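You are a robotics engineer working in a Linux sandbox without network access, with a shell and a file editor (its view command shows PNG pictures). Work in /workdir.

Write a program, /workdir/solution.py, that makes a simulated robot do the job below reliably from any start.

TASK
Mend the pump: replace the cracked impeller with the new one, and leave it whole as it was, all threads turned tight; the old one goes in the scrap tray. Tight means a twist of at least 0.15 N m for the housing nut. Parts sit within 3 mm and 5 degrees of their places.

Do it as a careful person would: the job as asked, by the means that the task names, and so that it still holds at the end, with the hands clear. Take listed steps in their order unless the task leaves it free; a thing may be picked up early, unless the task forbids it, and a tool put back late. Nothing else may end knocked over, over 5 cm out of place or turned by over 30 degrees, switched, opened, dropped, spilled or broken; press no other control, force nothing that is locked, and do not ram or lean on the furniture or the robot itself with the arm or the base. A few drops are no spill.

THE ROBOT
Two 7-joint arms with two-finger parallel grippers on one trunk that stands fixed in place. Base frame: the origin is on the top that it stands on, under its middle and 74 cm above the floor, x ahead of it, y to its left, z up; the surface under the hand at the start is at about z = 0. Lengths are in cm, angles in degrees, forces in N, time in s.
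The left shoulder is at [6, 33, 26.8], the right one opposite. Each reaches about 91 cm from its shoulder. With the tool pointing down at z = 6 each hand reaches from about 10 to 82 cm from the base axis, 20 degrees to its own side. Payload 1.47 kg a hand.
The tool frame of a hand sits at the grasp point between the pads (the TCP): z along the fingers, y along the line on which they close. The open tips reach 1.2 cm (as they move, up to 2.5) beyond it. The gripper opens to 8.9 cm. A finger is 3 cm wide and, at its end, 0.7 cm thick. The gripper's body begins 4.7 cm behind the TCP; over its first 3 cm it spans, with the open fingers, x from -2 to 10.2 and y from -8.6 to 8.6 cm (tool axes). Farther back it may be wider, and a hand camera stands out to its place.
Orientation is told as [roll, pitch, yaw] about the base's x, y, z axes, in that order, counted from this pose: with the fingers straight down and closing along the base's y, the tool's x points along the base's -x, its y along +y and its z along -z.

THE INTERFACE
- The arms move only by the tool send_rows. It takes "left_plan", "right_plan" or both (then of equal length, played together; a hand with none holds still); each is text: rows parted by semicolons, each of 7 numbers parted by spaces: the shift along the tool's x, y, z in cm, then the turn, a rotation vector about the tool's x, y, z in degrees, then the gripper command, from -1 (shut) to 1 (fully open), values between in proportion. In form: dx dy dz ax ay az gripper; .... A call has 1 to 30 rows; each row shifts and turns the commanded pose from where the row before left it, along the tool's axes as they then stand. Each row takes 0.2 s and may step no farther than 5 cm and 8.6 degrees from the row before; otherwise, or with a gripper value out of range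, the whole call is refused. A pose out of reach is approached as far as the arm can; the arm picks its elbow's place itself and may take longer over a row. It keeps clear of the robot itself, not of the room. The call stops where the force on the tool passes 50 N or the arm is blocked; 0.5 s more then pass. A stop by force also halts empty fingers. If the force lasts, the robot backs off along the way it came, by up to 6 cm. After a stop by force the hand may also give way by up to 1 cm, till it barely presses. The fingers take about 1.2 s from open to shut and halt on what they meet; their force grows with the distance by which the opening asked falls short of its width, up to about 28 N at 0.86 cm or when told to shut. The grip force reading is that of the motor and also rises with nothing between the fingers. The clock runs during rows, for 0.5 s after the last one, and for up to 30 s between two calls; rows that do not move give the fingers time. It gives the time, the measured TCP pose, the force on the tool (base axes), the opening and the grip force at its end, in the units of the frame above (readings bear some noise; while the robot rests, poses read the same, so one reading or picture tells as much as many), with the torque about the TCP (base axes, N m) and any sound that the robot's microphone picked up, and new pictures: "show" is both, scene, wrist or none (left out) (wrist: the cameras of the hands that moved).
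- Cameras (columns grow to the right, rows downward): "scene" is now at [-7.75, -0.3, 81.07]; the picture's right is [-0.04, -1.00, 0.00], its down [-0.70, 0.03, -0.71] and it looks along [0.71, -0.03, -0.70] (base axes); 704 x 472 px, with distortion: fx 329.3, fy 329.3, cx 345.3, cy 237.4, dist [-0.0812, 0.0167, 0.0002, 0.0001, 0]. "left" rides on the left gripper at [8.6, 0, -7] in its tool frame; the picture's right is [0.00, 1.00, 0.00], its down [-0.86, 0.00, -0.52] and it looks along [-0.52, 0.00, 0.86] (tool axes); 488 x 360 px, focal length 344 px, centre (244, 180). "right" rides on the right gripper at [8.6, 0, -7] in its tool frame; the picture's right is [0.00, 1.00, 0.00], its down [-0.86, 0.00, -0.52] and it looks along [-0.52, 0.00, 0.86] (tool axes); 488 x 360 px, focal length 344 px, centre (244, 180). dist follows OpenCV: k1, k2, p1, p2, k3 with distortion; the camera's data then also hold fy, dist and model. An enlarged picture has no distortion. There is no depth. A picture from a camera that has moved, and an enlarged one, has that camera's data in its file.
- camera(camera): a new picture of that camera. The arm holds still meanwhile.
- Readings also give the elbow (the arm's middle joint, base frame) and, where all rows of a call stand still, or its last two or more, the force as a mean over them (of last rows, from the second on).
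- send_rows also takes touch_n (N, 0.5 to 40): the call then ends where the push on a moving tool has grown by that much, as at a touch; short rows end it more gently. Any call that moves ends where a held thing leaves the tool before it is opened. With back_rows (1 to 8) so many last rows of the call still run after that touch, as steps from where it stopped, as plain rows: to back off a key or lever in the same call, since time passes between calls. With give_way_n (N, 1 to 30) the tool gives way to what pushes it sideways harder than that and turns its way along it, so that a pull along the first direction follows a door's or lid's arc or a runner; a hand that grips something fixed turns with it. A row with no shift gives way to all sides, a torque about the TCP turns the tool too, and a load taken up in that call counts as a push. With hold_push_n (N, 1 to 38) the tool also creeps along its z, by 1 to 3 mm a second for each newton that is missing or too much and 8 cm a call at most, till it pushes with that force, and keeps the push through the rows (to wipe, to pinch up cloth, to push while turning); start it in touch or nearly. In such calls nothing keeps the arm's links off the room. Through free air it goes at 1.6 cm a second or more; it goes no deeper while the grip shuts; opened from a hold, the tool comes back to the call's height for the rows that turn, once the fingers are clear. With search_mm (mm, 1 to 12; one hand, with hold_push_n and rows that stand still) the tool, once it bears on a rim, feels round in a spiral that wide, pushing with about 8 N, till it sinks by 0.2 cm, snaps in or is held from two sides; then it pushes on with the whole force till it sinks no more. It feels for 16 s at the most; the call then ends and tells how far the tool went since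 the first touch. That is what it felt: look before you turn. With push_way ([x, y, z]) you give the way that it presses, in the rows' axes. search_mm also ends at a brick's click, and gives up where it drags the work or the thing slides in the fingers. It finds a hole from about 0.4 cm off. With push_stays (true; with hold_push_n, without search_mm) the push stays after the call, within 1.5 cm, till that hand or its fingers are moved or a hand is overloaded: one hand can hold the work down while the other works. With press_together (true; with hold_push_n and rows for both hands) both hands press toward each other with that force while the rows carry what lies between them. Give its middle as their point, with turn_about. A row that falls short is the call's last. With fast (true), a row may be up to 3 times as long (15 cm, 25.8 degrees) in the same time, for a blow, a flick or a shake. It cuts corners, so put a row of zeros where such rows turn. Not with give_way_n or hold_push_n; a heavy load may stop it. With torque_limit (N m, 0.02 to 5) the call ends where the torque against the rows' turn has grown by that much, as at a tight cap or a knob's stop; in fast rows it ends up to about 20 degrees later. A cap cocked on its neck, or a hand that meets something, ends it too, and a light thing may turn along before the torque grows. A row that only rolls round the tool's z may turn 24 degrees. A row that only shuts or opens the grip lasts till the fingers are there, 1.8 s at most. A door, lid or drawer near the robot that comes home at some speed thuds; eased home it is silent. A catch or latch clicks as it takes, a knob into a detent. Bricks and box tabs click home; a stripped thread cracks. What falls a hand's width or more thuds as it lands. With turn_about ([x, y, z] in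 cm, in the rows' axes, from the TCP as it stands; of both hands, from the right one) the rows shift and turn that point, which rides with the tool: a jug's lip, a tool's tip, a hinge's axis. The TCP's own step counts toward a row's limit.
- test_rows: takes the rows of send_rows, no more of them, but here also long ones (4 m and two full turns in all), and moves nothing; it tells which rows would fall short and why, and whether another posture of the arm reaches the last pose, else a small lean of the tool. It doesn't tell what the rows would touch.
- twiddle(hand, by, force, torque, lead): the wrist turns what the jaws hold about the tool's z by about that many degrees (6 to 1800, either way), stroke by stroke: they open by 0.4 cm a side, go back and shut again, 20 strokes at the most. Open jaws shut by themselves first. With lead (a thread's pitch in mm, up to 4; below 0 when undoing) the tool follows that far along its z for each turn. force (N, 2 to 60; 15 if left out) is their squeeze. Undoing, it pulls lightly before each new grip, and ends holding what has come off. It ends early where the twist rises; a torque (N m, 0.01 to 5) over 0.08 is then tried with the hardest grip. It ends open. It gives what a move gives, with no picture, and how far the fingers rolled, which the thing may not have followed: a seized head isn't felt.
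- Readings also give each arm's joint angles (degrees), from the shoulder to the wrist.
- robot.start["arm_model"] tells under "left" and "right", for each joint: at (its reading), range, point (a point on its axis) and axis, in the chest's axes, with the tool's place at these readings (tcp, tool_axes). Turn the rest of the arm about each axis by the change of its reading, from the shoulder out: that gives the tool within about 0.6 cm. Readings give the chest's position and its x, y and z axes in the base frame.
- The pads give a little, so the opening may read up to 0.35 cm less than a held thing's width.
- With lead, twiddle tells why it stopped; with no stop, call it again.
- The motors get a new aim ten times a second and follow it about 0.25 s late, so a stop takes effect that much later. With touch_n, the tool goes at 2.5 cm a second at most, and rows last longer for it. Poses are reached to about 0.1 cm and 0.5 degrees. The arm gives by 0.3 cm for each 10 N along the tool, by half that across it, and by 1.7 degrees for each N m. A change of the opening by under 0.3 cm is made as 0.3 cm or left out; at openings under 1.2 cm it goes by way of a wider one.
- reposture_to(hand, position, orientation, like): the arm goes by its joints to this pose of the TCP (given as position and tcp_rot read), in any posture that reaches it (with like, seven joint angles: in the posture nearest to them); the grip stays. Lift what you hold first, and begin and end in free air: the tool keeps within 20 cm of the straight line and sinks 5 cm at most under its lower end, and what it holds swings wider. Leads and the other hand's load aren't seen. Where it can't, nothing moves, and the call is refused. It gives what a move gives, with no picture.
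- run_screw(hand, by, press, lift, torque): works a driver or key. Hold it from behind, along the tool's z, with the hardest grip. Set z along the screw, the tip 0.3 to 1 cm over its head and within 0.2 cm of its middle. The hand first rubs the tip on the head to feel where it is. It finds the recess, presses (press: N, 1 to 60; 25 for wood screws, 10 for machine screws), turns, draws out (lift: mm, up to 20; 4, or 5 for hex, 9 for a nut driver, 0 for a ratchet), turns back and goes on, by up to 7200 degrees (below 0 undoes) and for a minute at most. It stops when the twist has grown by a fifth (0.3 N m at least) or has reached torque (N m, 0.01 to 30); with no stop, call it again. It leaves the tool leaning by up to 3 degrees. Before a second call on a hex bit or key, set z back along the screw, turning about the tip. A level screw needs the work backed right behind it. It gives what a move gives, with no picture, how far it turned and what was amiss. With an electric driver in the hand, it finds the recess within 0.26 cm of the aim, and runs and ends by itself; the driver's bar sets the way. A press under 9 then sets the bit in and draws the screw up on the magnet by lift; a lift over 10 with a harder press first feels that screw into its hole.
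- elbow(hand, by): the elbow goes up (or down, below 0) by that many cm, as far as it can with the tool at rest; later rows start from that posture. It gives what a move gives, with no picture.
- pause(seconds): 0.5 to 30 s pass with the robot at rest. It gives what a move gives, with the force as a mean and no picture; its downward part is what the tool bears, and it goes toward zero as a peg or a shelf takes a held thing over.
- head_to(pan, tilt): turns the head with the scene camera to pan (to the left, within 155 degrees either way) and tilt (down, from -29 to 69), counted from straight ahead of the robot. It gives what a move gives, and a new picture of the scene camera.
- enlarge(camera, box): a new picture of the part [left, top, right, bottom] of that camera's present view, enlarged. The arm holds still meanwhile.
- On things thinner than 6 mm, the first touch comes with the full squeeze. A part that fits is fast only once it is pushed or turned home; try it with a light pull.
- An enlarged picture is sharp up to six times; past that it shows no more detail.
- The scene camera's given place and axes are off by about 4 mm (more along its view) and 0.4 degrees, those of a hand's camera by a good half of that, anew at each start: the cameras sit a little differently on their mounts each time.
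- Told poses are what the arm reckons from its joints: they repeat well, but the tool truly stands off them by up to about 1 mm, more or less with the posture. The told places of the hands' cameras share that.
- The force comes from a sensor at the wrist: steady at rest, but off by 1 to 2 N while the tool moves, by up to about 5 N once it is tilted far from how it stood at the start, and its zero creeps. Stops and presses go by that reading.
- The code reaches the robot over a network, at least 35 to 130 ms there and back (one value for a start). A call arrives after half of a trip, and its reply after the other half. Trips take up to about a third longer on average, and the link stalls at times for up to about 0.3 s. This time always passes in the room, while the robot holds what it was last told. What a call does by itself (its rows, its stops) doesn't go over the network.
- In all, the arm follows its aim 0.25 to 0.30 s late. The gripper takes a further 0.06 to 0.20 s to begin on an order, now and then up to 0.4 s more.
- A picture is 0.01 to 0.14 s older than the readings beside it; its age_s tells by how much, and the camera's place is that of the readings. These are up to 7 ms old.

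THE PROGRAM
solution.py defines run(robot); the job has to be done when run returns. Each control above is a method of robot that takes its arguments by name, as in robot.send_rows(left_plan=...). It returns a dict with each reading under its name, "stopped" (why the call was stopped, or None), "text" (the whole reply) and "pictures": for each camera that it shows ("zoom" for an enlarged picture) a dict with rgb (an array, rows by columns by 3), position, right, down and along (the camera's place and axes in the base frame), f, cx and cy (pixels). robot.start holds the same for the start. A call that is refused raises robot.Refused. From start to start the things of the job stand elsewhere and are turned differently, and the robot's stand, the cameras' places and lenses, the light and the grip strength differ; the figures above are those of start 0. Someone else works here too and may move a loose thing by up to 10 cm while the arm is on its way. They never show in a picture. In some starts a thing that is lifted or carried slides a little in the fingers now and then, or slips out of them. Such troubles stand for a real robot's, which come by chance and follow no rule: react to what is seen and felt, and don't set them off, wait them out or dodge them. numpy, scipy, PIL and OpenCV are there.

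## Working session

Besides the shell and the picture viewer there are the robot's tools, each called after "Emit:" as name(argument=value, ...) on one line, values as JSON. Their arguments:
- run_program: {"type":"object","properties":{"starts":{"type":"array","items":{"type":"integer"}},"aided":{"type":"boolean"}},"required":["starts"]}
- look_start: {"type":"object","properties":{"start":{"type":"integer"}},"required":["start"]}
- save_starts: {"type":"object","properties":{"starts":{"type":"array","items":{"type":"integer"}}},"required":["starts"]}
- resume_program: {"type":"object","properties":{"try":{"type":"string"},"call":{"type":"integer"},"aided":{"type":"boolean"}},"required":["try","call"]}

Start 0 reads:
clock: 0.0
left_position: [37.45, 11.52, 36.11]
left_tcp_rot: [0.0, -0.1, 0.0]
left_wrist_force: [0.1, 0.1, -0.1]
left_wrist_torque: [-0.02, 0.01, 0.01]
left_width: 8.89
left_gripper_force: 0.0
left_joint angles: [57.2, -19.8, -18.5, 113.9, -6.2, 85.0, -139.7]
left_elbow: [4.6, 38.31, 56.1]
right_position: [35.79, -15.9, 36.57]
right_tcp_rot: [0.0, 0.0, 0.0]
right_wrist_force: [0.0, 0.0, -0.1]
right_wrist_torque: [0.0, -0.01, 0.0]
right_width: 8.89
right_gripper_force: 0.0
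right_joint angles: [64.5, -29.2, -25.3, 118.5, -12.0, 88.3, -137.5]
right_elbow: [3.7, -43.09, 54.7]
chest position: [0.01, 0.02, 26.8]
chest axes: [[1.0, 0.0, 0.0], [0.0, 1.0, 0.0], [0.0, 0.0, 1.0]]
head pan, tilt: [-2.1, 44.6]
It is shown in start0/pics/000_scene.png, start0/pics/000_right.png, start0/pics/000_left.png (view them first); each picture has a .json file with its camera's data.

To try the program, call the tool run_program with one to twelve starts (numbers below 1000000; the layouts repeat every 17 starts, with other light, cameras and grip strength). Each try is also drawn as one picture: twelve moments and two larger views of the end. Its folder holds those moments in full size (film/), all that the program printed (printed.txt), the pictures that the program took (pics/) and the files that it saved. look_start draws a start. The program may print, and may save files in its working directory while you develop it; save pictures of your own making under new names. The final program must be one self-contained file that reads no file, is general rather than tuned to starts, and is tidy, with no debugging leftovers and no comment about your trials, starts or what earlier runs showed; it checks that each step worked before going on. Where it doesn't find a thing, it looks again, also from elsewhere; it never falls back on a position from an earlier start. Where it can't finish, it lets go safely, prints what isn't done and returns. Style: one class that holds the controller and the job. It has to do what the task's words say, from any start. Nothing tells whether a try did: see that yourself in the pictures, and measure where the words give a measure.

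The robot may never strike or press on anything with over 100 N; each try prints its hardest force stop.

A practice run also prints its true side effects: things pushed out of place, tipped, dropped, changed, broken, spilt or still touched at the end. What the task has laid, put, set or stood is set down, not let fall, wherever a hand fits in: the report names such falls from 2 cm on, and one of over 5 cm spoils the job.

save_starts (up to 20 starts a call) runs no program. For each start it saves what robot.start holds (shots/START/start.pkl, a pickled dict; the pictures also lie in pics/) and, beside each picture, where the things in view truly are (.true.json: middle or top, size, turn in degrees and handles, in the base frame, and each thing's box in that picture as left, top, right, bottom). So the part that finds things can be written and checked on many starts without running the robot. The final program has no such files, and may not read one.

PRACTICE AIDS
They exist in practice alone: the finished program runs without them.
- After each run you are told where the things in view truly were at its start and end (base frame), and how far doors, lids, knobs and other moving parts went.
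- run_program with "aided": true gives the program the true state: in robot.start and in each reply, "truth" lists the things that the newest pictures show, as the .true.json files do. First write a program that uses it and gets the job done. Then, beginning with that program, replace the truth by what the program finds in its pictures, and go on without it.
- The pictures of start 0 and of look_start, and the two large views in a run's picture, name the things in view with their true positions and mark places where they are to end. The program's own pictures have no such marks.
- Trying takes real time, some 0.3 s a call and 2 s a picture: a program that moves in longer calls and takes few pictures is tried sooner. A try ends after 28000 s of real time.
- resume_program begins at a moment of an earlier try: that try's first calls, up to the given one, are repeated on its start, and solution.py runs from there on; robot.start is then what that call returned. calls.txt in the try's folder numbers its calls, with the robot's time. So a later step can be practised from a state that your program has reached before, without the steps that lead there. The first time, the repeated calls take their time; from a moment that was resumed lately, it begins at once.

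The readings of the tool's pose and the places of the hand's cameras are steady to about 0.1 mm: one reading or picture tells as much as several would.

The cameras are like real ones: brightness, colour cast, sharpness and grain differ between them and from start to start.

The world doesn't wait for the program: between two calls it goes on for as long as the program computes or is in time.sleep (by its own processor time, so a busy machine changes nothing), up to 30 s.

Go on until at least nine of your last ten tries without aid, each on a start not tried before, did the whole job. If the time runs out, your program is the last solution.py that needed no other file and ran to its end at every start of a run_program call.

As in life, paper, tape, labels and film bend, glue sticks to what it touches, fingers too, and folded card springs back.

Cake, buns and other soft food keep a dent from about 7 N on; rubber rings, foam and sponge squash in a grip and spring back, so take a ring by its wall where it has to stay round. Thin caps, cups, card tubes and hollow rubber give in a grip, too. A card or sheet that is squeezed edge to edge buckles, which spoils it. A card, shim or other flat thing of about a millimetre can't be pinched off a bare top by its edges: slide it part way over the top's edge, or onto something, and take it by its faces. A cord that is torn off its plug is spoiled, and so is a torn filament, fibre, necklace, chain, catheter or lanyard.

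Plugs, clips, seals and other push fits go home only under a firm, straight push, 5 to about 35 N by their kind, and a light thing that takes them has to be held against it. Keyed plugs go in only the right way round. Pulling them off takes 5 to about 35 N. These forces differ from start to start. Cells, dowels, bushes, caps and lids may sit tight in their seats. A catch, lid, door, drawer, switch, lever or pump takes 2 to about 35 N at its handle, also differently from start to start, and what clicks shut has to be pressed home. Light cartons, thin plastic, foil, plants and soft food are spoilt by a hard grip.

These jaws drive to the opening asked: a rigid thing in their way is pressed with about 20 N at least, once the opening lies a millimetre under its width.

```bash
cd /workdir; ls -laR . | head -50; cat start0/pics/*.json; nproc; free -g; python3 -V
```

```text
.:
total 16
drwxr-xr-x  4 agent agent 4096 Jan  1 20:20 .
drwxr-xr-x 22 root  root  4096 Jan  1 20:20 ..
drwxr-xr-x  2 agent agent 4096 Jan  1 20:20 pics
drwxr-xr-x  3 agent agent 4096 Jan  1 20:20 start0

./pics:
total 8
drwxr-xr-x 2 agent agent 4096 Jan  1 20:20 .
drwxr-xr-x 4 agent agent 4096 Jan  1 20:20 ..

./start0:
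total 12
drwxr-xr-x 3 agent agent 4096 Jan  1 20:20 .
drwxr-xr-x 4 agent agent 4096 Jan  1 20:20 ..
drwxr-xr-x 2 agent agent 4096 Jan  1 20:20 pics

./start0/pics:
total 1108
drwxr-xr-x 2 agent agent   4096 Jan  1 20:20 .
drwxr-xr-x 3 agent agent   4096 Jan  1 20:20 ..
-rw-r--r-- 1 agent agent    189 Jan  1  1970 000_left.json
-rw-r--r-- 1 agent agent 271967 Jan  1  1970 000_left.png
-rw-r--r-- 1 agent agent    194 Jan  1  1970 000_right.json
-rw-r--r-- 1 agent agent 266816 Jan  1  1970 000_right.png
-rw-r--r-- 1 agent agent    273 Jan  1  1970 000_scene.json
-rw-r--r-- 1 agent agent 565826 Jan  1  1970 000_scene.png
{"position": [28.84, 11.5, 43.17], "right": [-0.0009, 1.0, 0.0003], "down": [0.856, 0.0006, 0.5169], "along": [0.5169, 0.0008, -0.856], "f": 344.3, "cx": 244.0, "cy": 180.0, "age_s": 0.126}{"position": [27.22, -15.89, 43.51], "right": [-0.0002, 1.0, 0.0005], "down": [0.8567, -0.0002, 0.5159], "along": [0.5159, 0.0006, -0.8567], "f": 344.3, "cx": 244.0, "cy": 180.0, "age_s": 0.134}{"position": [-7.75, -0.3, 81.07], "right": [-0.0367, -0.9993, 0.0], "down": [-0.7014, 0.0258, -0.7123], "along": [0.7118, -0.0261, -0.7019], "f": 329.3, "cx": 345.3, "cy": 237.4, "fy": 329.3, "dist": [-0.0812, 0.0167, 0.0002, 0.0001, 0], "model": "radial", "age_s": 0.106}2
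               total        used        free      shared  buff/cache   available
Mem:               3           0           3           0           0           3
Swap:              0           0           0
Python 3.13.15
```

View /workdir/start0/pics/000_scene.png

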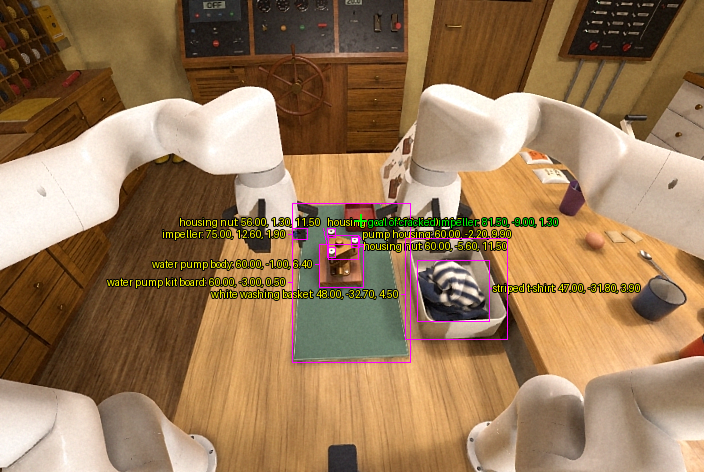

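View /workdir/start0/pics/000_right.png

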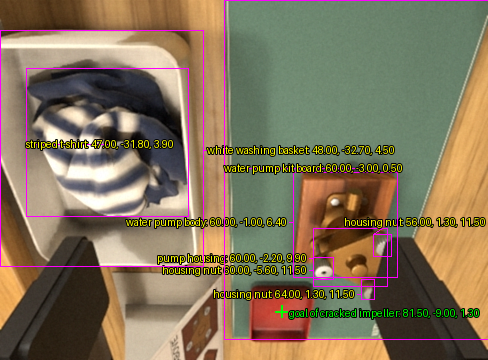

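View /workdir/start0/pics/000_left.png

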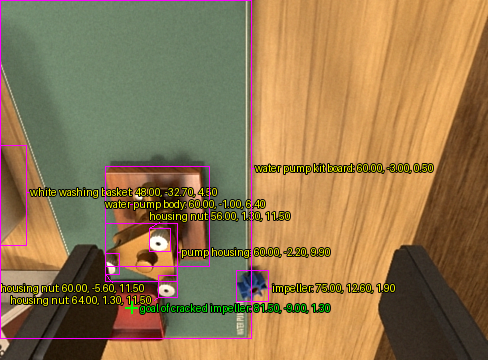

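Emit:
save_starts(starts=[0,1,2,3,4,5,6,7,8,9,10,11,12,13,14,15,16])

```text
shots/0: start.pkl, pics/000_scene.true.json, pics/000_right.true.json, pics/000_left.true.json
shots/1: start.pkl, pics/000_scene.true.json, pics/000_right.true.json, pics/000_left.true.json
shots/2: start.pkl, pics/000_scene.true.json, pics/000_right.true.json, pics/000_left.true.json
shots/3: start.pkl, pics/000_scene.true.json, pics/000_right.true.json, pics/000_left.true.json
shots/4: start.pkl, pics/000_scene.true.json, pics/000_right.true.json, pics/000_left.true.json
shots/5: start.pkl, pics/000_scene.true.json, pics/000_right.true.json, pics/000_left.true.json
shots/6: start.pkl, pics/000_scene.true.json, pics/000_right.true.json, pics/000_left.true.json
shots/7: start.pkl, pics/000_scene.true.json, pics/000_right.true.json, pics/000_left.true.json
shots/8: start.pkl, pics/000_scene.true.json, pics/000_right.true.json, pics/000_left.true.json
shots/9: start.pkl, pics/000_scene.true.json, pics/000_right.true.json, pics/000_left.true.json
shots/10: start.pkl, pics/000_scene.true.json, pics/000_right.true.json, pics/000_left.true.json
shots/11: start.pkl, pics/000_scene.true.json, pics/000_right.true.json, pics/000_left.true.json
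shots/12: start.pkl, pics/000_scene.true.json, pics/000_right.true.json, pics/000_left.true.json
shots/13: start.pkl, pics/000_scene.true.json, pics/000_right.true.json, pics/000_left.true.json
shots/14: start.pkl, pics/000_scene.true.json, pics/000_right.true.json, pics/000_left.true.json
shots/15: start.pkl, pics/000_scene.true.json, pics/000_right.true.json, pics/000_left.true.json
shots/16: start.pkl, pics/000_scene.true.json, pics/000_right.true.json, pics/000_left.true.json
```

Emit:
look_start(start=1)

```text
clock: 0.0
left_position: [35.63, 16.26, 38.42]
left_tcp_rot: [0.0, 0.0, 0.0]
left_wrist_force: [0.0, 0.0, 0.1]
left_wrist_torque: [-0.01, 0.0, 0.0]
left_width: 8.88
left_gripper_force: 0.0
left_joint angles: [60.7, -28.3, -22.3, 115.5, -10.4, 91.0, -139.4]
left_elbow: [3.0, 42.31, 54.9]
right_position: [44.42, -21.47, 31.13]
right_tcp_rot: [0.0, 0.1, 0.0]
right_wrist_force: [0.0, -0.2, 0.0]
right_wrist_torque: [0.03, 0.0, 0.0]
right_width: 8.88
right_gripper_force: 0.0
right_joint angles: [98.6, -42.2, -59.4, 116.4, -35.3, 88.7, -131.8]
right_elbow: [13.11, -49.81, 50.3]
chest position: [0.01, -0.0, 26.8]
chest axes: [[1.0, 0.0, 0.0], [0.0, 1.0, 0.0], [0.0, 0.0, 1.0]]
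head pan, tilt: [-5.6, 45.4]
pictures: runs/002_start1/pics/000_scene.png, runs/002_start1/pics/000_right.png, runs/002_start1/pics/000_left.png
```

```bash
cd /workdir; cat shots/0/pics/000_scene.true.json; echo; python3 -c "
import pickle
d=pickle.load(open('shots/0/start.pkl','rb'))
for k,v in d.items():
    if k=='pictures':
        for c,p in v.items(): print(c,{a:(b if a!='rgb' else b.shape) for a,b in p.items()})
    else: print(k,':',v)
"; ls shots/0/pics; pip list 2>/dev/null
```

```text
{"time_s": 0.0, "things": [{"name": "impeller", "centre": [75.0, 12.6, 1.9], "size": [5.0, 5.0, 2.2], "yaw": -99.0, "tilt": 19, "foot_top_z": [-0.1, 3.8], "box": [292, 228, 307, 239]}, {"name": "pump housing", "centre": [60.0, -2.2, 9.9], "size": [9.8, 8.7, 4.8], "yaw": -180.0, "tilt": 0, "foot_top_z": [7.5, 12.3], "box": [328, 235, 358, 259]}, {"name": "housing nut", "centre": [60.0, -5.6, 11.5], "size": [2.3, 2.3, 1.9], "yaw": -180.0, "tilt": 0, "foot_top_z": [10.6, 12.5], "box": [351, 237, 359, 247]}, {"name": "housing nut", "centre": [64.0, 1.3, 11.5], "size": [2.3, 2.3, 1.9], "yaw": -180.0, "tilt": 0, "foot_top_z": [10.6, 12.5], "box": [327, 228, 335, 237]}, {"name": "housing nut", "centre": [56.0, 1.3, 11.5], "size": [2.3, 2.3, 1.9], "yaw": -180.0, "tilt": 0, "foot_top_z": [10.6, 12.5], "box": [327, 247, 335, 257]}, {"name": "scrap tray", "top": [81.5, -9.0, 1.3], "size": [12.4, 10.4], "yaw": 180.0}, {"name": "striped t-shirt", "centre": [47.0, -31.8, 3.9], "corners": [[53.8, -22.5, 1.4], [38.5, -28.0, 1.4], [40.2, -42.7, 0.8], [57.0, -34.7, 1.0]], "top_z": 13.1, "own_corners": [[46.5, -39.9, 0.6], [44.7, -32.3, 0.5], [56.8, -30.2, 0.5], [39.7, -37.9, 0.7]], "lies_open": 0.17, "neck": [52.3, -22.8, 0.5], "box": [417, 260, 489, 321]}, {"name": "white washing basket", "centre":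 [48.0, -32.7, 4.5], "size": [29.0, 21.5, 9.0], "yaw": 180.0, "tilt": 0, "foot_top_z": [0.0, 9.0], "box": [405, 238, 507, 339]}, {"name": "water pump body", "centre": [60.0, -1.0, 6.4], "size": [16.0, 13.0, 10.9], "yaw": 180.0, "tilt": 0, "foot_top_z": [0.9, 11.8], "box": [319, 244, 363, 287]}, {"name": "water pump kit board", "centre": [60.0, -3.0, 0.5], "size": [62.0, 30.0, 0.9], "yaw": 180.0, "tilt": 0, "foot_top_z": [0.0, 0.9], "box": [292, 203, 410, 362]}]}
stopped : None
text : clock: 0.0
left_position: [37.45, 11.52, 36.11]
left_tcp_rot: [0.0, -0.1, 0.0]
left_wrist_force: [0.1, 0.1, -0.1]
left_wrist_torque: [-0.02, 0.01, 0.01]
left_width: 8.89
left_gripper_force: 0.0
left_joint angles: [57.2, -19.8, -18.5, 113.9, -6.2, 85.0, -139.7]
left_elbow: [4.6, 38.31, 56.1]
right_position: [35.79, -15.9, 36.57]
right_tcp_rot: [0.0, 0.0, 0.0]
right_wrist_force: [0.0, 0.0, -0.1]
right_wrist_torque: [0.0, -0.01, 0.0]
right_width: 8.89
right_gripper_force: 0.0
right_joint angles: [64.5, -29.2, -25.3, 118.5, -12.0, 88.3, -137.5]
right_elbow: [3.7, -43.09, 54.7]
chest position: [0.01, 0.02, 26.8]
chest axes: [[1.0, 0.0, 0.0], [0.0, 1.0, 0.0], [0.0, 0.0, 1.0]]
head pan, tilt: [-2.1, 44.6]
clock : 0.0
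left_position : [37.45, 11.52, 36.11]
left_tcp_rot : [0.0, -0.1, 0.0]
left_wrist_force : [0.1, 0.1, -0.1]
left_wrist_torque : [-0.02, 0.01, 0.01]
left_width : 8.89
left_gripper_force : 0.0
left_joint angles : [57.2, -19.8, -18.5, 113.9, -6.2, 85.0, -139.7]
left_elbow : [4.6, 38.31, 56.1]
right_position : [35.79, -15.9, 36.57]
right_tcp_rot : [0.0, 0.0, 0.0]
right_wrist_force : [0.0, 0.0, -0.1]
right_wrist_torque : [0.0, -0.01, 0.0]
right_width : 8.89
right_gripper_force : 0.0
right_joint angles : [64.5, -29.2, -25.3, 118.5, -12.0, 88.3, -137.5]
right_elbow : [3.7, -43.09, 54.7]
chest position : [0.01, 0.02, 26.8]
chest axes : [[1.0, 0.0, 0.0], [0.0, 1.0, 0.0], [0.0, 0.0, 1.0]]
head pan, tilt : [-2.1, 44.6]
scene {'position': array([-7.75, -0.3 , 81.07]), 'right': array([-0.0367, -0.9993,  0.    ]), 'down': array([-0.7014,  0.0258, -0.7123]), 'along': array([ 0.7118, -0.0261, -0.7019]), 'f': 329.3, 'cx': 345.3, 'cy': 237.4, 'fy': 329.3, 'dist': array([-0.0812,  0.0167,  0.0002,  0.0001,  0.    ]), 'model': 'radial', 'age_s': 0.106, 'rgb': (472, 704, 3)}
right {'position': array([ 27.22, -15.89,  43.51]), 'right': array([-2.e-04,  1.e+00,  5.e-04]), 'down': array([ 8.567e-01, -2.000e-04,  5.159e-01]), 'along': array([ 5.159e-01,  6.000e-04, -8.567e-01]), 'f': 344.3, 'cx': 244.0, 'cy': 180.0, 'age_s': 0.134, 'rgb': (360, 488, 3)}
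left {'position': array([28.84, 11.5 , 43.17]), 'right': array([-9.e-04,  1.e+00,  3.e-04]), 'down': array([8.560e-01, 6.000e-04, 5.169e-01]), 'along': array([ 5.169e-01,  8.000e-04, -8.560e-01]), 'f': 344.3, 'cx': 244.0, 'cy': 180.0, 'age_s': 0.126, 'rgb': (360, 488, 3)}
arm_model : {'left': {'at': [57.21, -19.82, -18.49, 113.85, -6.22, 84.99, -139.68], 'range': [[-175.0, 175.0], [-116.0, 118.0], [-175.0, 175.0], [-3.0, 181.0], [-175.0, 175.0], [-95.0, 178.0], [-175.0, 175.0]], 'point': [[6.0, 33.0, 0.0], [6.0, 33.0, 0.0], [0.62, 41.35, 27.57], [4.56, 38.32, 29.26], [31.64, 16.46, 33.97], [31.64, 16.46, 33.97], [37.45, 11.55, 24.28]], 'axis': [[0.0, 0.0, -1.0], [0.8406, 0.5416, 0.0], [0.1836, -0.285, -0.9408], [0.6356, 0.7645, -0.1075], [-0.7601, 0.6441, 0.0864], [0.6465, 0.7629, 0.0003], [-0.001, 0.0004, 1.0]], 'slides': [False, False, False, False, False, False, False], 'tcp': [37.46, 11.54, 9.3], 'tool_axes': [[-1.0, -0.0008, -0.001], [-0.0008, 1.0, -0.0004], [0.001, -0.0004, -1.0]]}, 'right': {'at': [64.53, -29.15, -25.29, 118.52, -12.03, 88.29, -137.53], 'range': [[-175.0, 175.0], [-116.0, 118.0], [-175.0, 175.0], [-3.0, 181.0], [-175.0, 175.0], [-95.0, 178.0], [-175.0, 175.0]], 'point': [[6.0, -33.0, 0.0], [6.0, -33.0, 0.0], [-0.14, -45.89, 25.59], [3.67, -43.11, 27.9], [30.18, -21.03, 34.45], [30.18, -21.03, 34.45], [35.78, -15.9, 24.75]], 'axis': [[0.0, 0.0, 1.0], [-0.9028, 0.43, 0.0], [-0.2094, -0.4398, 0.8733], [-0.6559, 0.7256, 0.2081], [0.7372, 0.675, -0.0301], [-0.6753, 0.7375, -0.0001], [-0.0001, -0.0003, -1.0]], 'slides': [False, False, False, False, False, False, False], 'tcp': [35.78, -15.9, 9.77], 'tool_axes': [[-1.0, -0.0001, 0.0001], [-0.0001, 1.0, -0.0003], [-0.0001, -0.0003, -1.0]]}}
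000_left.json
000_left.png
000_left.true.json
000_right.json
000_right.png
000_right.true.json
000_scene.json
000_scene.png
000_scene.true.json
```

View /workdir/runs/002_start1/pics/000_scene.png

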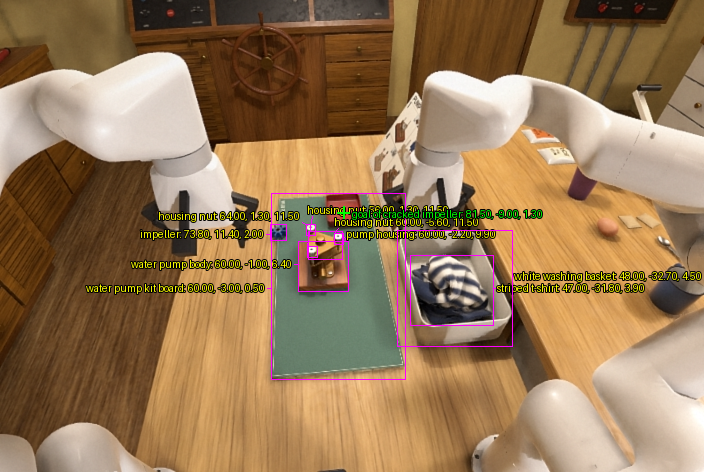

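```bash
cd /workdir; python3 -c "
import json,pickle
for s in range(17):
    print('---',s)
    seen={}
    for c in ['scene','left','right']:
        for t in json.load(open(f'shots/{s}/pics/000_{c}.true.json'))['things']:
            k=(t['name'],str(t.get('centre',t.get('top'))))
            if k not in seen:
                seen[k]=1
                print('  ',t['name'],t.get('centre',t.get('top')),t.get('size'),t.get('yaw'),t.get('tilt'),t.get('foot_top_z'))
    d=pickle.load(open(f'shots/{s}/start.pkl','rb'))
    print('  ',d['left_position'],d['right_position'],d['chest position'],d['pictures']['scene']['position'] if 'pictures' in d else d['scene']['position'], d['head pan, tilt'])
print(d.keys())
"
python3 -c "
from PIL import Image
ims=[Image.open(f'/workdir/shots/{s}/pics/000_scene.png').crop((150,100,600,420)) for s in range(17)]
W=Image.new('RGB',(450*4,320*5))
for i,m in enumerate(ims): W.paste(m,(450*(i%4),320*(i//4)))
W.save('/tmp/all.png')
"
```

```text
--- 0
   impeller [75.0, 12.6, 1.9] [5.0, 5.0, 2.2] -99.0 19 [-0.1, 3.8]
   pump housing [60.0, -2.2, 9.9] [9.8, 8.7, 4.8] -180.0 0 [7.5, 12.3]
   housing nut [60.0, -5.6, 11.5] [2.3, 2.3, 1.9] -180.0 0 [10.6, 12.5]
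   housing nut [64.0, 1.3, 11.5] [2.3, 2.3, 1.9] -180.0 0 [10.6, 12.5]
   housing nut [56.0, 1.3, 11.5] [2.3, 2.3, 1.9] -180.0 0 [10.6, 12.5]
   scrap tray [81.5, -9.0, 1.3] [12.4, 10.4] 180.0 None None
   striped t-shirt [47.0, -31.8, 3.9] None None None None
   white washing basket [48.0, -32.7, 4.5] [29.0, 21.5, 9.0] 180.0 0 [0.0, 9.0]
   water pump body [60.0, -1.0, 6.4] [16.0, 13.0, 10.9] 180.0 0 [0.9, 11.8]
   water pump kit board [60.0, -3.0, 0.5] [62.0, 30.0, 0.9] 180.0 0 [0.0, 0.9]
   [37.45, 11.52, 36.11] [35.79, -15.9, 36.57] [0.01, 0.02, 26.8] [-7.75 -0.3  81.07] [-2.1, 44.6]
--- 1
   impeller [73.8, 11.4, 2.0] [5.0, 5.0, 2.2] 71.0 0 [0.9, 3.1]
   pump housing [60.0, -2.2, 9.9] [9.8, 8.7, 4.8] -180.0 0 [7.5, 12.3]
   housing nut [60.0, -5.6, 11.5] [2.3, 2.3, 1.9] -180.0 0 [10.6, 12.5]
   housing nut [64.0, 1.3, 11.5] [2.3, 2.3, 1.9] -180.0 0 [10.6, 12.5]
   housing nut [56.0, 1.3, 11.5] [2.3, 2.3, 1.9] -180.0 0 [10.6, 12.5]
   scrap tray [81.5, -9.0, 1.3] [12.4, 10.4] -180.0 None None
   striped t-shirt [47.0, -31.8, 3.9] None None None None
   white washing basket [48.0, -32.7, 4.5] [29.0, 21.5, 9.0] 180.0 0 [0.0, 9.0]
   water pump body [60.0, -1.0, 6.4] [16.0, 13.0, 10.9] -180.0 0 [0.9, 11.8]
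   water pump kit board [60.0, -3.0, 0.5] [62.0, 30.0, 0.9] -180.0 0 [0.0, 0.9]
   [35.63, 16.26, 38.42] [44.42, -21.47, 31.13] [0.01, -0.0, 26.8] [-7.85 -0.79 80.96] [-5.6, 45.4]
--- 2
   impeller [7.3, 13.4, 1.1] [5.0, 5.0, 2.2] 111.0 0 [0.0, 2.2]
   pump housing [27.2, 0.0, 9.9] [9.8, 8.7, 4.8] -90.0 0 [7.5, 12.3]
   housing nut [30.6, 0.0, 11.5] [2.3, 2.3, 1.9] -90.0 0 [10.6, 12.5]
   housing nut [23.7, 4.0, 11.5] [2.3, 2.3, 1.9] -90.0 0 [10.6, 12.5]
   housing nut [23.7, -4.0, 11.5] [2.3, 2.3, 1.9] -90.0 0 [10.6, 12.5]
   scrap tray [34.0, 21.5, 1.3] [12.4, 10.4] -90.0 None None
   striped t-shirt [56.8, -13.0, 3.9] None None None None
   white washing basket [57.7, -12.0, 4.5] [29.0, 21.5, 9.0] -90.0 0 [0.0, 9.0]
   scrap tray [34.0, 21.5, 2.3] [13.0, 11.0, 2.8] -90.0 0 [0.9, 3.7]
   water pump leaflet [56.7, 26.2, 13.3] [42.0, 19.3, 26.5] -89.0 0 [0.0, 26.5]
   water pump body [26.0, 0.0, 6.4] [16.0, 13.0, 10.9] -90.0 0 [0.9, 11.8]
   water pump kit board [28.0, 0.0, 0.5] [62.0, 30.0, 0.9] -90.0 0 [0.0, 0.9]
   [32.28, 22.11, 38.05] [46.03, -4.97, 35.29] [0.0, -0.01, 26.8] [-10.2    1.34  78.35] [13.0, 66.3]
--- 3
   impeller [18.7, -7.6, 2.0] [5.0, 5.0, 2.2] 93.0 0 [0.9, 3.1]
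   pump housing [27.2, -20.0, 9.9] [9.8, 8.7, 4.8] -90.0 0 [7.5, 12.3]
   housing nut [30.6, -20.0, 11.5] [2.3, 2.3, 1.9] -90.0 0 [10.6, 12.5]
   housing nut [23.7, -16.0, 11.5] [2.3, 2.3, 1.9] -90.0 0 [10.6, 12.5]
   housing nut [23.7, -24.0, 11.5] [2.3, 2.3, 1.9] -90.0 0 [10.6, 12.5]
   scrap tray [30.8, -2.4, 1.3] [12.4, 10.4] 5.0 None None
   water pump leaflet [55.2, 7.9, 13.3] [42.0, 19.3, 26.5] -91.0 0 [0.0, 26.5]
   scrap tray [30.8, -2.4, 2.3] [13.0, 11.0, 2.8] 5.0 0 [0.9, 3.7]
   water pump body [26.0, -20.0, 6.4] [16.0, 13.0, 10.9] -90.0 0 [0.9, 11.8]
   water pump kit board [28.0, -20.0, 0.5] [62.0, 30.0, 0.9] -90.0 0 [0.0, 0.9]
   [38.46, -7.43, 38.8] [33.04, -49.13, 38.84] [-0.0, -0.01, 26.8] [-9.9  -0.48 78.49] [-4.4, 65.0]
--- 4
   impeller [75.5, 13.1, 1.7] [5.0, 5.0, 2.2] -140.0 16 [-0.3, 3.8]
   pump housing [60.0, -2.2, 9.9] [9.8, 8.7, 4.8] -180.0 0 [7.5, 12.3]
   housing nut [60.0, -5.6, 11.5] [2.3, 2.3, 1.9] -180.0 0 [10.6, 12.5]
   housing nut [64.0, 1.3, 11.5] [2.3, 2.3, 1.9] -180.0 0 [10.6, 12.5]
   housing nut [56.0, 1.3, 11.5] [2.3, 2.3, 1.9] -180.0 0 [10.6, 12.5]
   scrap tray [81.5, -9.0, 1.3] [12.4, 10.4] 180.0 None None
   striped t-shirt [47.0, -31.8, 3.9] None None None None
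   white washing basket [48.0, -32.7, 4.5] [29.0, 21.5, 9.0] 180.0 0 [0.0, 9.0]
   water pump body [60.0, -1.0, 6.4] [16.0, 13.0, 10.9] 180.0 0 [0.9, 11.8]
   water pump kit board [60.0, -3.0, 0.5] [62.0, 30.0, 0.9] 180.0 0 [0.0, 0.9]
   [37.14, 12.26, 32.0] [43.15, -16.75, 30.43] [-0.0, 0.03, 26.8] [-7.67e+00  1.00e-02  8.12e+01] [0.1, 43.7]
--- 5
   impeller [15.3, 15.0, 1.1] [5.0, 5.0, 2.2] 175.0 0 [0.0, 2.2]
   pump housing [32.2, 0.0, 9.9] [9.8, 8.7, 4.8] -90.0 0 [7.5, 12.3]
   housing nut [35.6, 0.0, 11.5] [2.3, 2.3, 1.9] -90.0 0 [10.6, 12.5]
   housing nut [28.7, 4.0, 11.5] [2.3, 2.3, 1.9] -90.0 0 [10.6, 12.5]
   housing nut [28.7, -4.0, 11.5] [2.3, 2.3, 1.9] -90.0 0 [10.6, 12.5]
   scrap tray [39.0, 21.5, 1.3] [12.4, 10.4] -90.0 None None
   water pump body [31.0, 0.0, 6.4] [16.0, 13.0, 10.9] -90.0 0 [0.9, 11.8]
   water pump kit board [33.0, 0.0, 0.5] [62.0, 30.0, 0.9] -90.0 0 [0.0, 0.9]
   striped t-shirt [61.8, -13.0, 3.9] None None None None
   scrap tray [39.0, 21.5, 2.3] [13.0, 11.0, 2.8] -90.0 0 [0.9, 3.7]
   white washing basket [62.7, -12.0, 4.5] [29.0, 21.5, 9.0] -90.0 0 [0.0, 9.0]
   water pump leaflet [60.8, 32.1, 13.3] [42.0, 19.3, 26.5] -89.0 0 [0.0, 26.5]
   [32.77, 21.46, 38.74] [38.76, -5.25, 32.14] [-0.02, -0.01, 26.8] [-9.85  0.43 78.53] [4.0, 64.6]
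--- 6
   impeller [11.8, -10.8, 1.7] [5.0, 5.0, 2.2] -125.0 15 [-0.3, 3.7]
   pump housing [27.2, -20.0, 9.9] [9.8, 8.7, 4.8] -90.0 0 [7.5, 12.3]
   housing nut [30.6, -20.0, 11.5] [2.3, 2.3, 1.9] -90.0 0 [10.6, 12.5]
   housing nut [23.7, -16.0, 11.5] [2.3, 2.3, 1.9] -90.0 0 [10.6, 12.5]
   housing nut [23.7, -24.0, 11.5] [2.3, 2.3, 1.9] -90.0 0 [10.6, 12.5]
   scrap tray [25.7, -1.8, 1.3] [12.4, 10.4] 62.0 None None
   water pump leaflet [57.1, 6.3, 13.3] [42.0, 19.3, 26.5] -89.0 0 [0.0, 26.5]
   scrap tray [25.7, -1.8, 2.3] [13.0, 11.0, 2.8] 62.0 0 [0.9, 3.7]
   water pump body [26.0, -20.0, 6.4] [16.0, 13.0, 10.9] -90.0 0 [0.9, 11.8]
   water pump kit board [28.0, -20.0, 0.5] [62.0, 30.0, 0.9] -90.0 0 [0.0, 0.9]
   striped t-shirt [56.9, -33.0, 3.9] None None None None
   white washing basket [57.7, -32.0, 4.5] [29.0, 21.5, 9.0] -90.0 0 [0.0, 9.0]
   [38.74, -5.51, 31.3] [37.6, -51.83, 32.6] [-0.0, -0.02, 26.82] [-10.27  -0.4   78.18] [-3.9, 67.9]
--- 7
   impeller [13.6, 6.1, 2.0] [5.0, 5.0, 2.2] 27.0 0 [0.9, 3.1]
   pump housing [27.2, -5.0, 9.9] [9.8, 8.7, 4.8] -90.0 0 [7.5, 12.3]
   housing nut [30.6, -5.0, 11.5] [2.3, 2.3, 1.9] -90.0 0 [10.6, 12.5]
   housing nut [23.7, -1.0, 11.5] [2.3, 2.3, 1.9] -90.0 0 [10.6, 12.5]
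   housing nut [23.7, -9.0, 11.5] [2.3, 2.3, 1.9] -90.0 0 [10.6, 12.5]
   scrap tray [34.0, 16.5, 1.3] [12.4, 10.4] -90.0 None None
   water pump body [26.0, -5.0, 6.4] [16.0, 13.0, 10.9] -90.0 0 [0.9, 11.8]
   water pump kit board [28.0, -5.0, 0.5] [62.0, 30.0, 0.9] -90.0 0 [0.0, 0.9]
   water pump leaflet [54.8, 21.0, 13.3] [42.0, 19.3, 26.5] -90.0 0 [0.0, 26.5]
   striped t-shirt [56.8, -18.0, 3.9] None None None None
   scrap tray [34.0, 16.5, 2.3] [13.0, 11.0, 2.8] -90.0 0 [0.9, 3.7]
   white washing basket [57.7, -17.0, 4.5] [29.0, 21.5, 9.0] -90.0 0 [0.0, 9.0]
   [36.26, 15.0, 36.49] [37.19, -12.49, 31.32] [-0.0, -0.01, 26.78] [-9.98  0.8  78.44] [7.6, 65.4]
--- 8
   impeller [69.6, 11.6, 2.0] [5.0, 5.0, 2.2] -144.0 0 [0.9, 3.1]
   pump housing [60.0, -2.2, 9.9] [9.8, 8.7, 4.8] -180.0 0 [7.5, 12.3]
   housing nut [60.0, -5.6, 11.5] [2.3, 2.3, 1.9] -180.0 0 [10.6, 12.5]
   housing nut [64.0, 1.3, 11.5] [2.3, 2.3, 1.9] -180.0 0 [10.6, 12.5]
   housing nut [56.0, 1.3, 11.5] [2.3, 2.3, 1.9] -180.0 0 [10.6, 12.5]
   scrap tray [81.5, -9.0, 1.3] [12.4, 10.4] -180.0 None None
   striped t-shirt [47.0, -31.8, 3.9] None None None None
   white washing basket [48.0, -32.7, 4.5] [29.0, 21.5, 9.0] 180.0 0 [0.0, 9.0]
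   water pump body [60.0, -1.0, 6.4] [16.0, 13.0, 10.9] -180.0 0 [0.9, 11.8]
   water pump kit board [60.0, -3.0, 0.5] [62.0, 30.0, 0.9] -180.0 0 [0.0, 0.9]
   [35.15, 17.35, 38.55] [42.34, -18.8, 30.98] [0.0, 0.01, 26.78] [-7.74 -0.15 81.1 ] [-1.0, 44.4]
--- 9
   impeller [26.0, 14.8, 2.0] [5.0, 5.0, 2.2] 132.0 0 [0.9, 3.1]
   pump housing [32.2, -5.0, 9.9] [9.8, 8.7, 4.8] -90.0 0 [7.5, 12.3]
   housing nut [35.6, -5.0, 11.5] [2.3, 2.3, 1.9] -90.0 0 [10.6, 12.5]
   housing nut [28.7, -1.0, 11.5] [2.3, 2.3, 1.9] -90.0 0 [10.6, 12.5]
   housing nut [28.7, -9.0, 11.5] [2.3, 2.3, 1.9] -90.0 0 [10.6, 12.5]
   scrap tray [39.0, 16.5, 1.3] [12.4, 10.4] -90.0 None None
   water pump leaflet [60.0, 21.0, 13.3] [42.0, 19.3, 26.5] -92.0 0 [0.0, 26.5]
   scrap tray [39.0, 16.5, 2.3] [13.0, 11.0, 2.8] -90.0 0 [0.9, 3.7]
   water pump body [31.0, -5.0, 6.4] [16.0, 13.0, 10.9] -90.0 0 [0.9, 11.8]
   water pump kit board [33.0, -5.0, 0.5] [62.0, 30.0, 0.9] -90.0 0 [0.0, 0.9]
   striped t-shirt [61.8, -18.0, 3.9] None None None None
   white washing basket [62.7, -17.0, 4.5] [29.0, 21.5, 9.0] -90.0 0 [0.0, 9.0]
   [43.35, 16.19, 28.71] [37.49, -11.11, 35.35] [0.01, 0.0, 26.8] [-9.49 -0.13 78.83] [-1.1, 61.8]
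--- 10
   impeller [16.1, -3.9, 1.6] [5.0, 5.0, 2.2] 147.0 12 [-0.2, 3.4]
   pump housing [32.2, -15.0, 9.9] [9.8, 8.7, 4.8] -90.0 0 [7.5, 12.3]
   housing nut [35.6, -15.0, 11.5] [2.3, 2.3, 1.9] -90.0 0 [10.6, 12.5]
   housing nut [28.7, -11.0, 11.5] [2.3, 2.3, 1.9] -90.0 0 [10.6, 12.5]
   housing nut [28.7, -19.0, 11.5] [2.3, 2.3, 1.9] -90.0 0 [10.6, 12.5]
   scrap tray [35.4, 3.2, 1.3] [12.4, 10.4] -86.0 None None
   water pump leaflet [60.2, 15.3, 13.3] [42.0, 19.3, 26.5] -91.0 0 [0.0, 26.5]
   water pump body [31.0, -15.0, 6.4] [16.0, 13.0, 10.9] -90.0 0 [0.9, 11.8]
   water pump kit board [33.0, -15.0, 0.5] [62.0, 30.0, 0.9] -90.0 0 [0.0, 0.9]
   striped t-shirt [61.9, -28.0, 3.9] None None None None
   scrap tray [35.4, 3.2, 2.3] [13.0, 11.0, 2.8] -86.0 0 [0.9, 3.7]
   white washing basket [62.7, -27.0, 4.5] [29.0, 21.5, 9.0] -90.0 0 [0.0, 9.0]
   [53.13, 3.14, 30.89] [39.41, -31.36, 28.86] [0.0, 0.01, 26.79] [-9.83 -1.14 78.61] [-10.4, 63.8]
--- 11
   impeller [69.4, 13.9, 1.6] [5.0, 5.0, 2.2] 109.0 13 [-0.2, 3.4]
   pump housing [60.0, -2.2, 9.9] [9.8, 8.7, 4.8] -180.0 0 [7.5, 12.3]
   housing nut [60.0, -5.6, 11.5] [2.3, 2.3, 1.9] -180.0 0 [10.6, 12.5]
   housing nut [64.0, 1.3, 11.5] [2.3, 2.3, 1.9] -180.0 0 [10.6, 12.5]
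   housing nut [56.0, 1.3, 11.5] [2.3, 2.3, 1.9] -180.0 0 [10.6, 12.5]
   scrap tray [81.5, -9.0, 1.3] [12.4, 10.4] 180.0 None None
   striped t-shirt [47.0, -31.8, 3.9] None None None None
   white washing basket [48.0, -32.7, 4.5] [29.0, 21.5, 9.0] 180.0 0 [0.0, 9.0]
   water pump body [60.0, -1.0, 6.4] [16.0, 13.0, 10.9] 180.0 0 [0.9, 11.8]
   water pump kit board [60.0, -3.0, 0.5] [62.0, 30.0, 0.9] 180.0 0 [0.0, 0.9]
   [43.43, 15.96, 28.17] [42.82, -17.6, 28.66] [-0.01, -0.0, 26.81] [-7.43 -2.1  82.27] [-13.8, 36.5]
--- 12
   impeller [26.6, 11.8, 2.0] [5.0, 5.0, 2.2] -128.0 0 [0.9, 3.1]
   pump housing [32.2, -5.0, 9.9] [9.8, 8.7, 4.8] -90.0 0 [7.5, 12.3]
   housing nut [35.6, -5.0, 11.5] [2.3, 2.3, 1.9] -90.0 0 [10.6, 12.5]
   housing nut [28.7, -1.0, 11.5] [2.3, 2.3, 1.9] -90.0 0 [10.6, 12.5]
   housing nut [28.7, -9.0, 11.5] [2.3, 2.3, 1.9] -90.0 0 [10.6, 12.5]
   scrap tray [39.0, 16.5, 1.3] [12.4, 10.4] -90.0 None None
   water pump body [31.0, -5.0, 6.4] [16.0, 13.0, 10.9] -90.0 0 [0.9, 11.8]
   scrap tray [39.0, 16.5, 2.3] [13.0, 11.0, 2.8] -90.0 0 [0.9, 3.7]
   water pump kit board [33.0, -5.0, 0.5] [62.0, 30.0, 0.9] -90.0 0 [0.0, 0.9]
   water pump leaflet [60.9, 22.1, 13.3] [42.0, 19.3, 26.5] -92.0 0 [0.0, 26.5]
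   striped t-shirt [61.9, -18.0, 3.9] None None None None
   white washing basket [62.7, -17.0, 4.5] [29.0, 21.5, 9.0] -90.0 0 [0.0, 9.0]
   [36.08, 15.17, 34.39] [37.41, -11.55, 32.51] [0.01, -0.02, 26.81] [-9.4   1.   78.99] [8.7, 60.4]
--- 13
   impeller [12.7, 6.5, 1.1] [5.0, 5.0, 2.2] -49.0 0 [0.0, 2.2]
   pump housing [32.2, -10.0, 9.9] [9.8, 8.7, 4.8] -90.0 0 [7.5, 12.3]
   housing nut [35.6, -10.0, 11.5] [2.3, 2.3, 1.9] -90.0 0 [10.6, 12.5]
   housing nut [28.7, -6.0, 11.5] [2.3, 2.3, 1.9] -90.0 0 [10.6, 12.5]
   housing nut [28.7, -14.0, 11.5] [2.3, 2.3, 1.9] -90.0 0 [10.6, 12.5]
   scrap tray [39.0, 11.5, 1.3] [12.4, 10.4] -90.0 None None
   scrap tray [39.0, 11.5, 2.3] [13.0, 11.0, 2.8] -90.0 0 [0.9, 3.7]
   water pump leaflet [59.6, 23.7, 13.3] [42.0, 19.3, 26.5] -90.0 0 [0.0, 26.5]
   water pump body [31.0, -10.0, 6.4] [16.0, 13.0, 10.9] -90.0 0 [0.9, 11.8]
   water pump kit board [33.0, -10.0, 0.5] [62.0, 30.0, 0.9] -90.0 0 [0.0, 0.9]
   striped t-shirt [61.9, -23.0, 3.9] None None None None
   white washing basket [62.7, -22.0, 4.5] [29.0, 21.5, 9.0] -90.0 0 [0.0, 9.0]
   [37.44, 11.35, 29.94] [38.63, -25.53, 35.31] [0.01, -0.02, 26.8] [-9.95 -0.24 78.43] [-2.2, 65.5]
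--- 14
   impeller [9.4, 0.4, 1.1] [5.0, 5.0, 2.2] 82.0 0 [0.0, 2.2]
   pump housing [27.2, -10.0, 9.9] [9.8, 8.7, 4.8] -90.0 0 [7.5, 12.3]
   housing nut [30.6, -10.0, 11.5] [2.3, 2.3, 1.9] -90.0 0 [10.6, 12.5]
   housing nut [23.7, -6.0, 11.5] [2.3, 2.3, 1.9] -90.0 0 [10.6, 12.5]
   housing nut [23.7, -14.0, 11.5] [2.3, 2.3, 1.9] -90.0 0 [10.6, 12.5]
   scrap tray [29.9, 8.5, 1.3] [12.4, 10.4] 57.0 None None
   scrap tray [29.9, 8.5, 2.3] [13.0, 11.0, 2.8] 57.0 0 [0.9, 3.7]
   water pump leaflet [55.5, 20.2, 13.3] [42.0, 19.3, 26.5] -88.0 0 [0.0, 26.5]
   water pump body [26.0, -10.0, 6.4] [16.0, 13.0, 10.9] -90.0 0 [0.9, 11.8]
   water pump kit board [28.0, -10.0, 0.5] [62.0, 30.0, 0.9] -90.0 0 [0.0, 0.9]
   striped t-shirt [56.9, -23.0, 3.9] None None None None
   white washing basket [57.7, -22.0, 4.5] [29.0, 21.5, 9.0] -90.0 0 [0.0, 9.0]
   [38.67, 6.28, 30.72] [35.76, -29.33, 37.1] [-0.01, 0.01, 26.81] [-9.37  1.32 79.08] [11.3, 59.7]
--- 15
   impeller [74.8, 12.5, 1.9] [5.0, 5.0, 2.2] -73.0 21 [-0.2, 4.0]
   pump housing [60.0, -2.2, 9.9] [9.8, 8.7, 4.8] -180.0 0 [7.5, 12.3]
   housing nut [60.0, -5.6, 11.5] [2.3, 2.3, 1.9] -180.0 0 [10.6, 12.5]
   housing nut [64.0, 1.3, 11.5] [2.3, 2.3, 1.9] -180.0 0 [10.6, 12.5]
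   housing nut [56.0, 1.3, 11.5] [2.3, 2.3, 1.9] -180.0 0 [10.6, 12.5]
   scrap tray [81.5, -9.0, 1.3] [12.4, 10.4] 180.0 None None
   striped t-shirt [47.0, -31.8, 3.9] None None None None
   white washing basket [48.0, -32.7, 4.5] [29.0, 21.5, 9.0] 180.0 0 [0.0, 9.0]
   water pump body [60.0, -1.0, 6.4] [16.0, 13.0, 10.9] 180.0 0 [0.9, 11.8]
   water pump kit board [60.0, -3.0, 0.5] [62.0, 30.0, 0.9] 180.0 0 [0.0, 0.9]
   [44.18, 13.56, 28.78] [41.26, -20.97, 30.8] [0.0, 0.0, 26.8] [-7.87 -2.27 81.43] [-15.6, 42.1]
--- 16
   impeller [22.3, -1.0, 2.0] [5.0, 5.0, 2.2] 17.0 0 [0.9, 3.1]
   pump housing [27.2, -15.0, 9.9] [9.8, 8.7, 4.8] -90.0 0 [7.5, 12.3]
   housing nut [30.6, -15.0, 11.5] [2.3, 2.3, 1.9] -90.0 0 [10.6, 12.5]
   housing nut [23.7, -11.0, 11.5] [2.3, 2.3, 1.9] -90.0 0 [10.6, 12.5]
   housing nut [23.7, -19.0, 11.5] [2.3, 2.3, 1.9] -90.0 0 [10.6, 12.5]
   scrap tray [34.0, 6.5, 1.3] [12.4, 10.4] -90.0 None None
   water pump leaflet [54.8, 13.0, 13.3] [42.0, 19.3, 26.5] -89.0 0 [0.0, 26.5]
   scrap tray [34.0, 6.5, 2.3] [13.0, 11.0, 2.8] -90.0 0 [0.9, 3.7]
   water pump body [26.0, -15.0, 6.4] [16.0, 13.0, 10.9] -90.0 0 [0.9, 11.8]
   striped t-shirt [56.9, -28.0, 3.9] None None None None
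   water pump kit board [28.0, -15.0, 0.5] [62.0, 30.0, 0.9] -90.0 0 [0.0, 0.9]
   white washing basket [57.7, -27.0, 4.5] [29.0, 21.5, 9.0] -90.0 0 [0.0, 9.0]
   [39.12, -1.4, 37.33] [34.4, -30.95, 35.51] [0.02, 0.0, 26.78] [-9.7   0.12 78.64] [1.1, 63.6]
dict_keys(['stopped', 'text', 'clock', 'left_position', 'left_tcp_rot', 'left_wrist_force', 'left_wrist_torque', 'left_width', 'left_gripper_force', 'left_joint angles', 'left_elbow', 'right_position', 'right_tcp_rot', 'right_wrist_force', 'right_wrist_torque', 'right_width', 'right_gripper_force', 'right_joint angles', 'right_elbow', 'chest position', 'chest axes', 'head pan, tilt', 'pictures', 'arm_model'])
```

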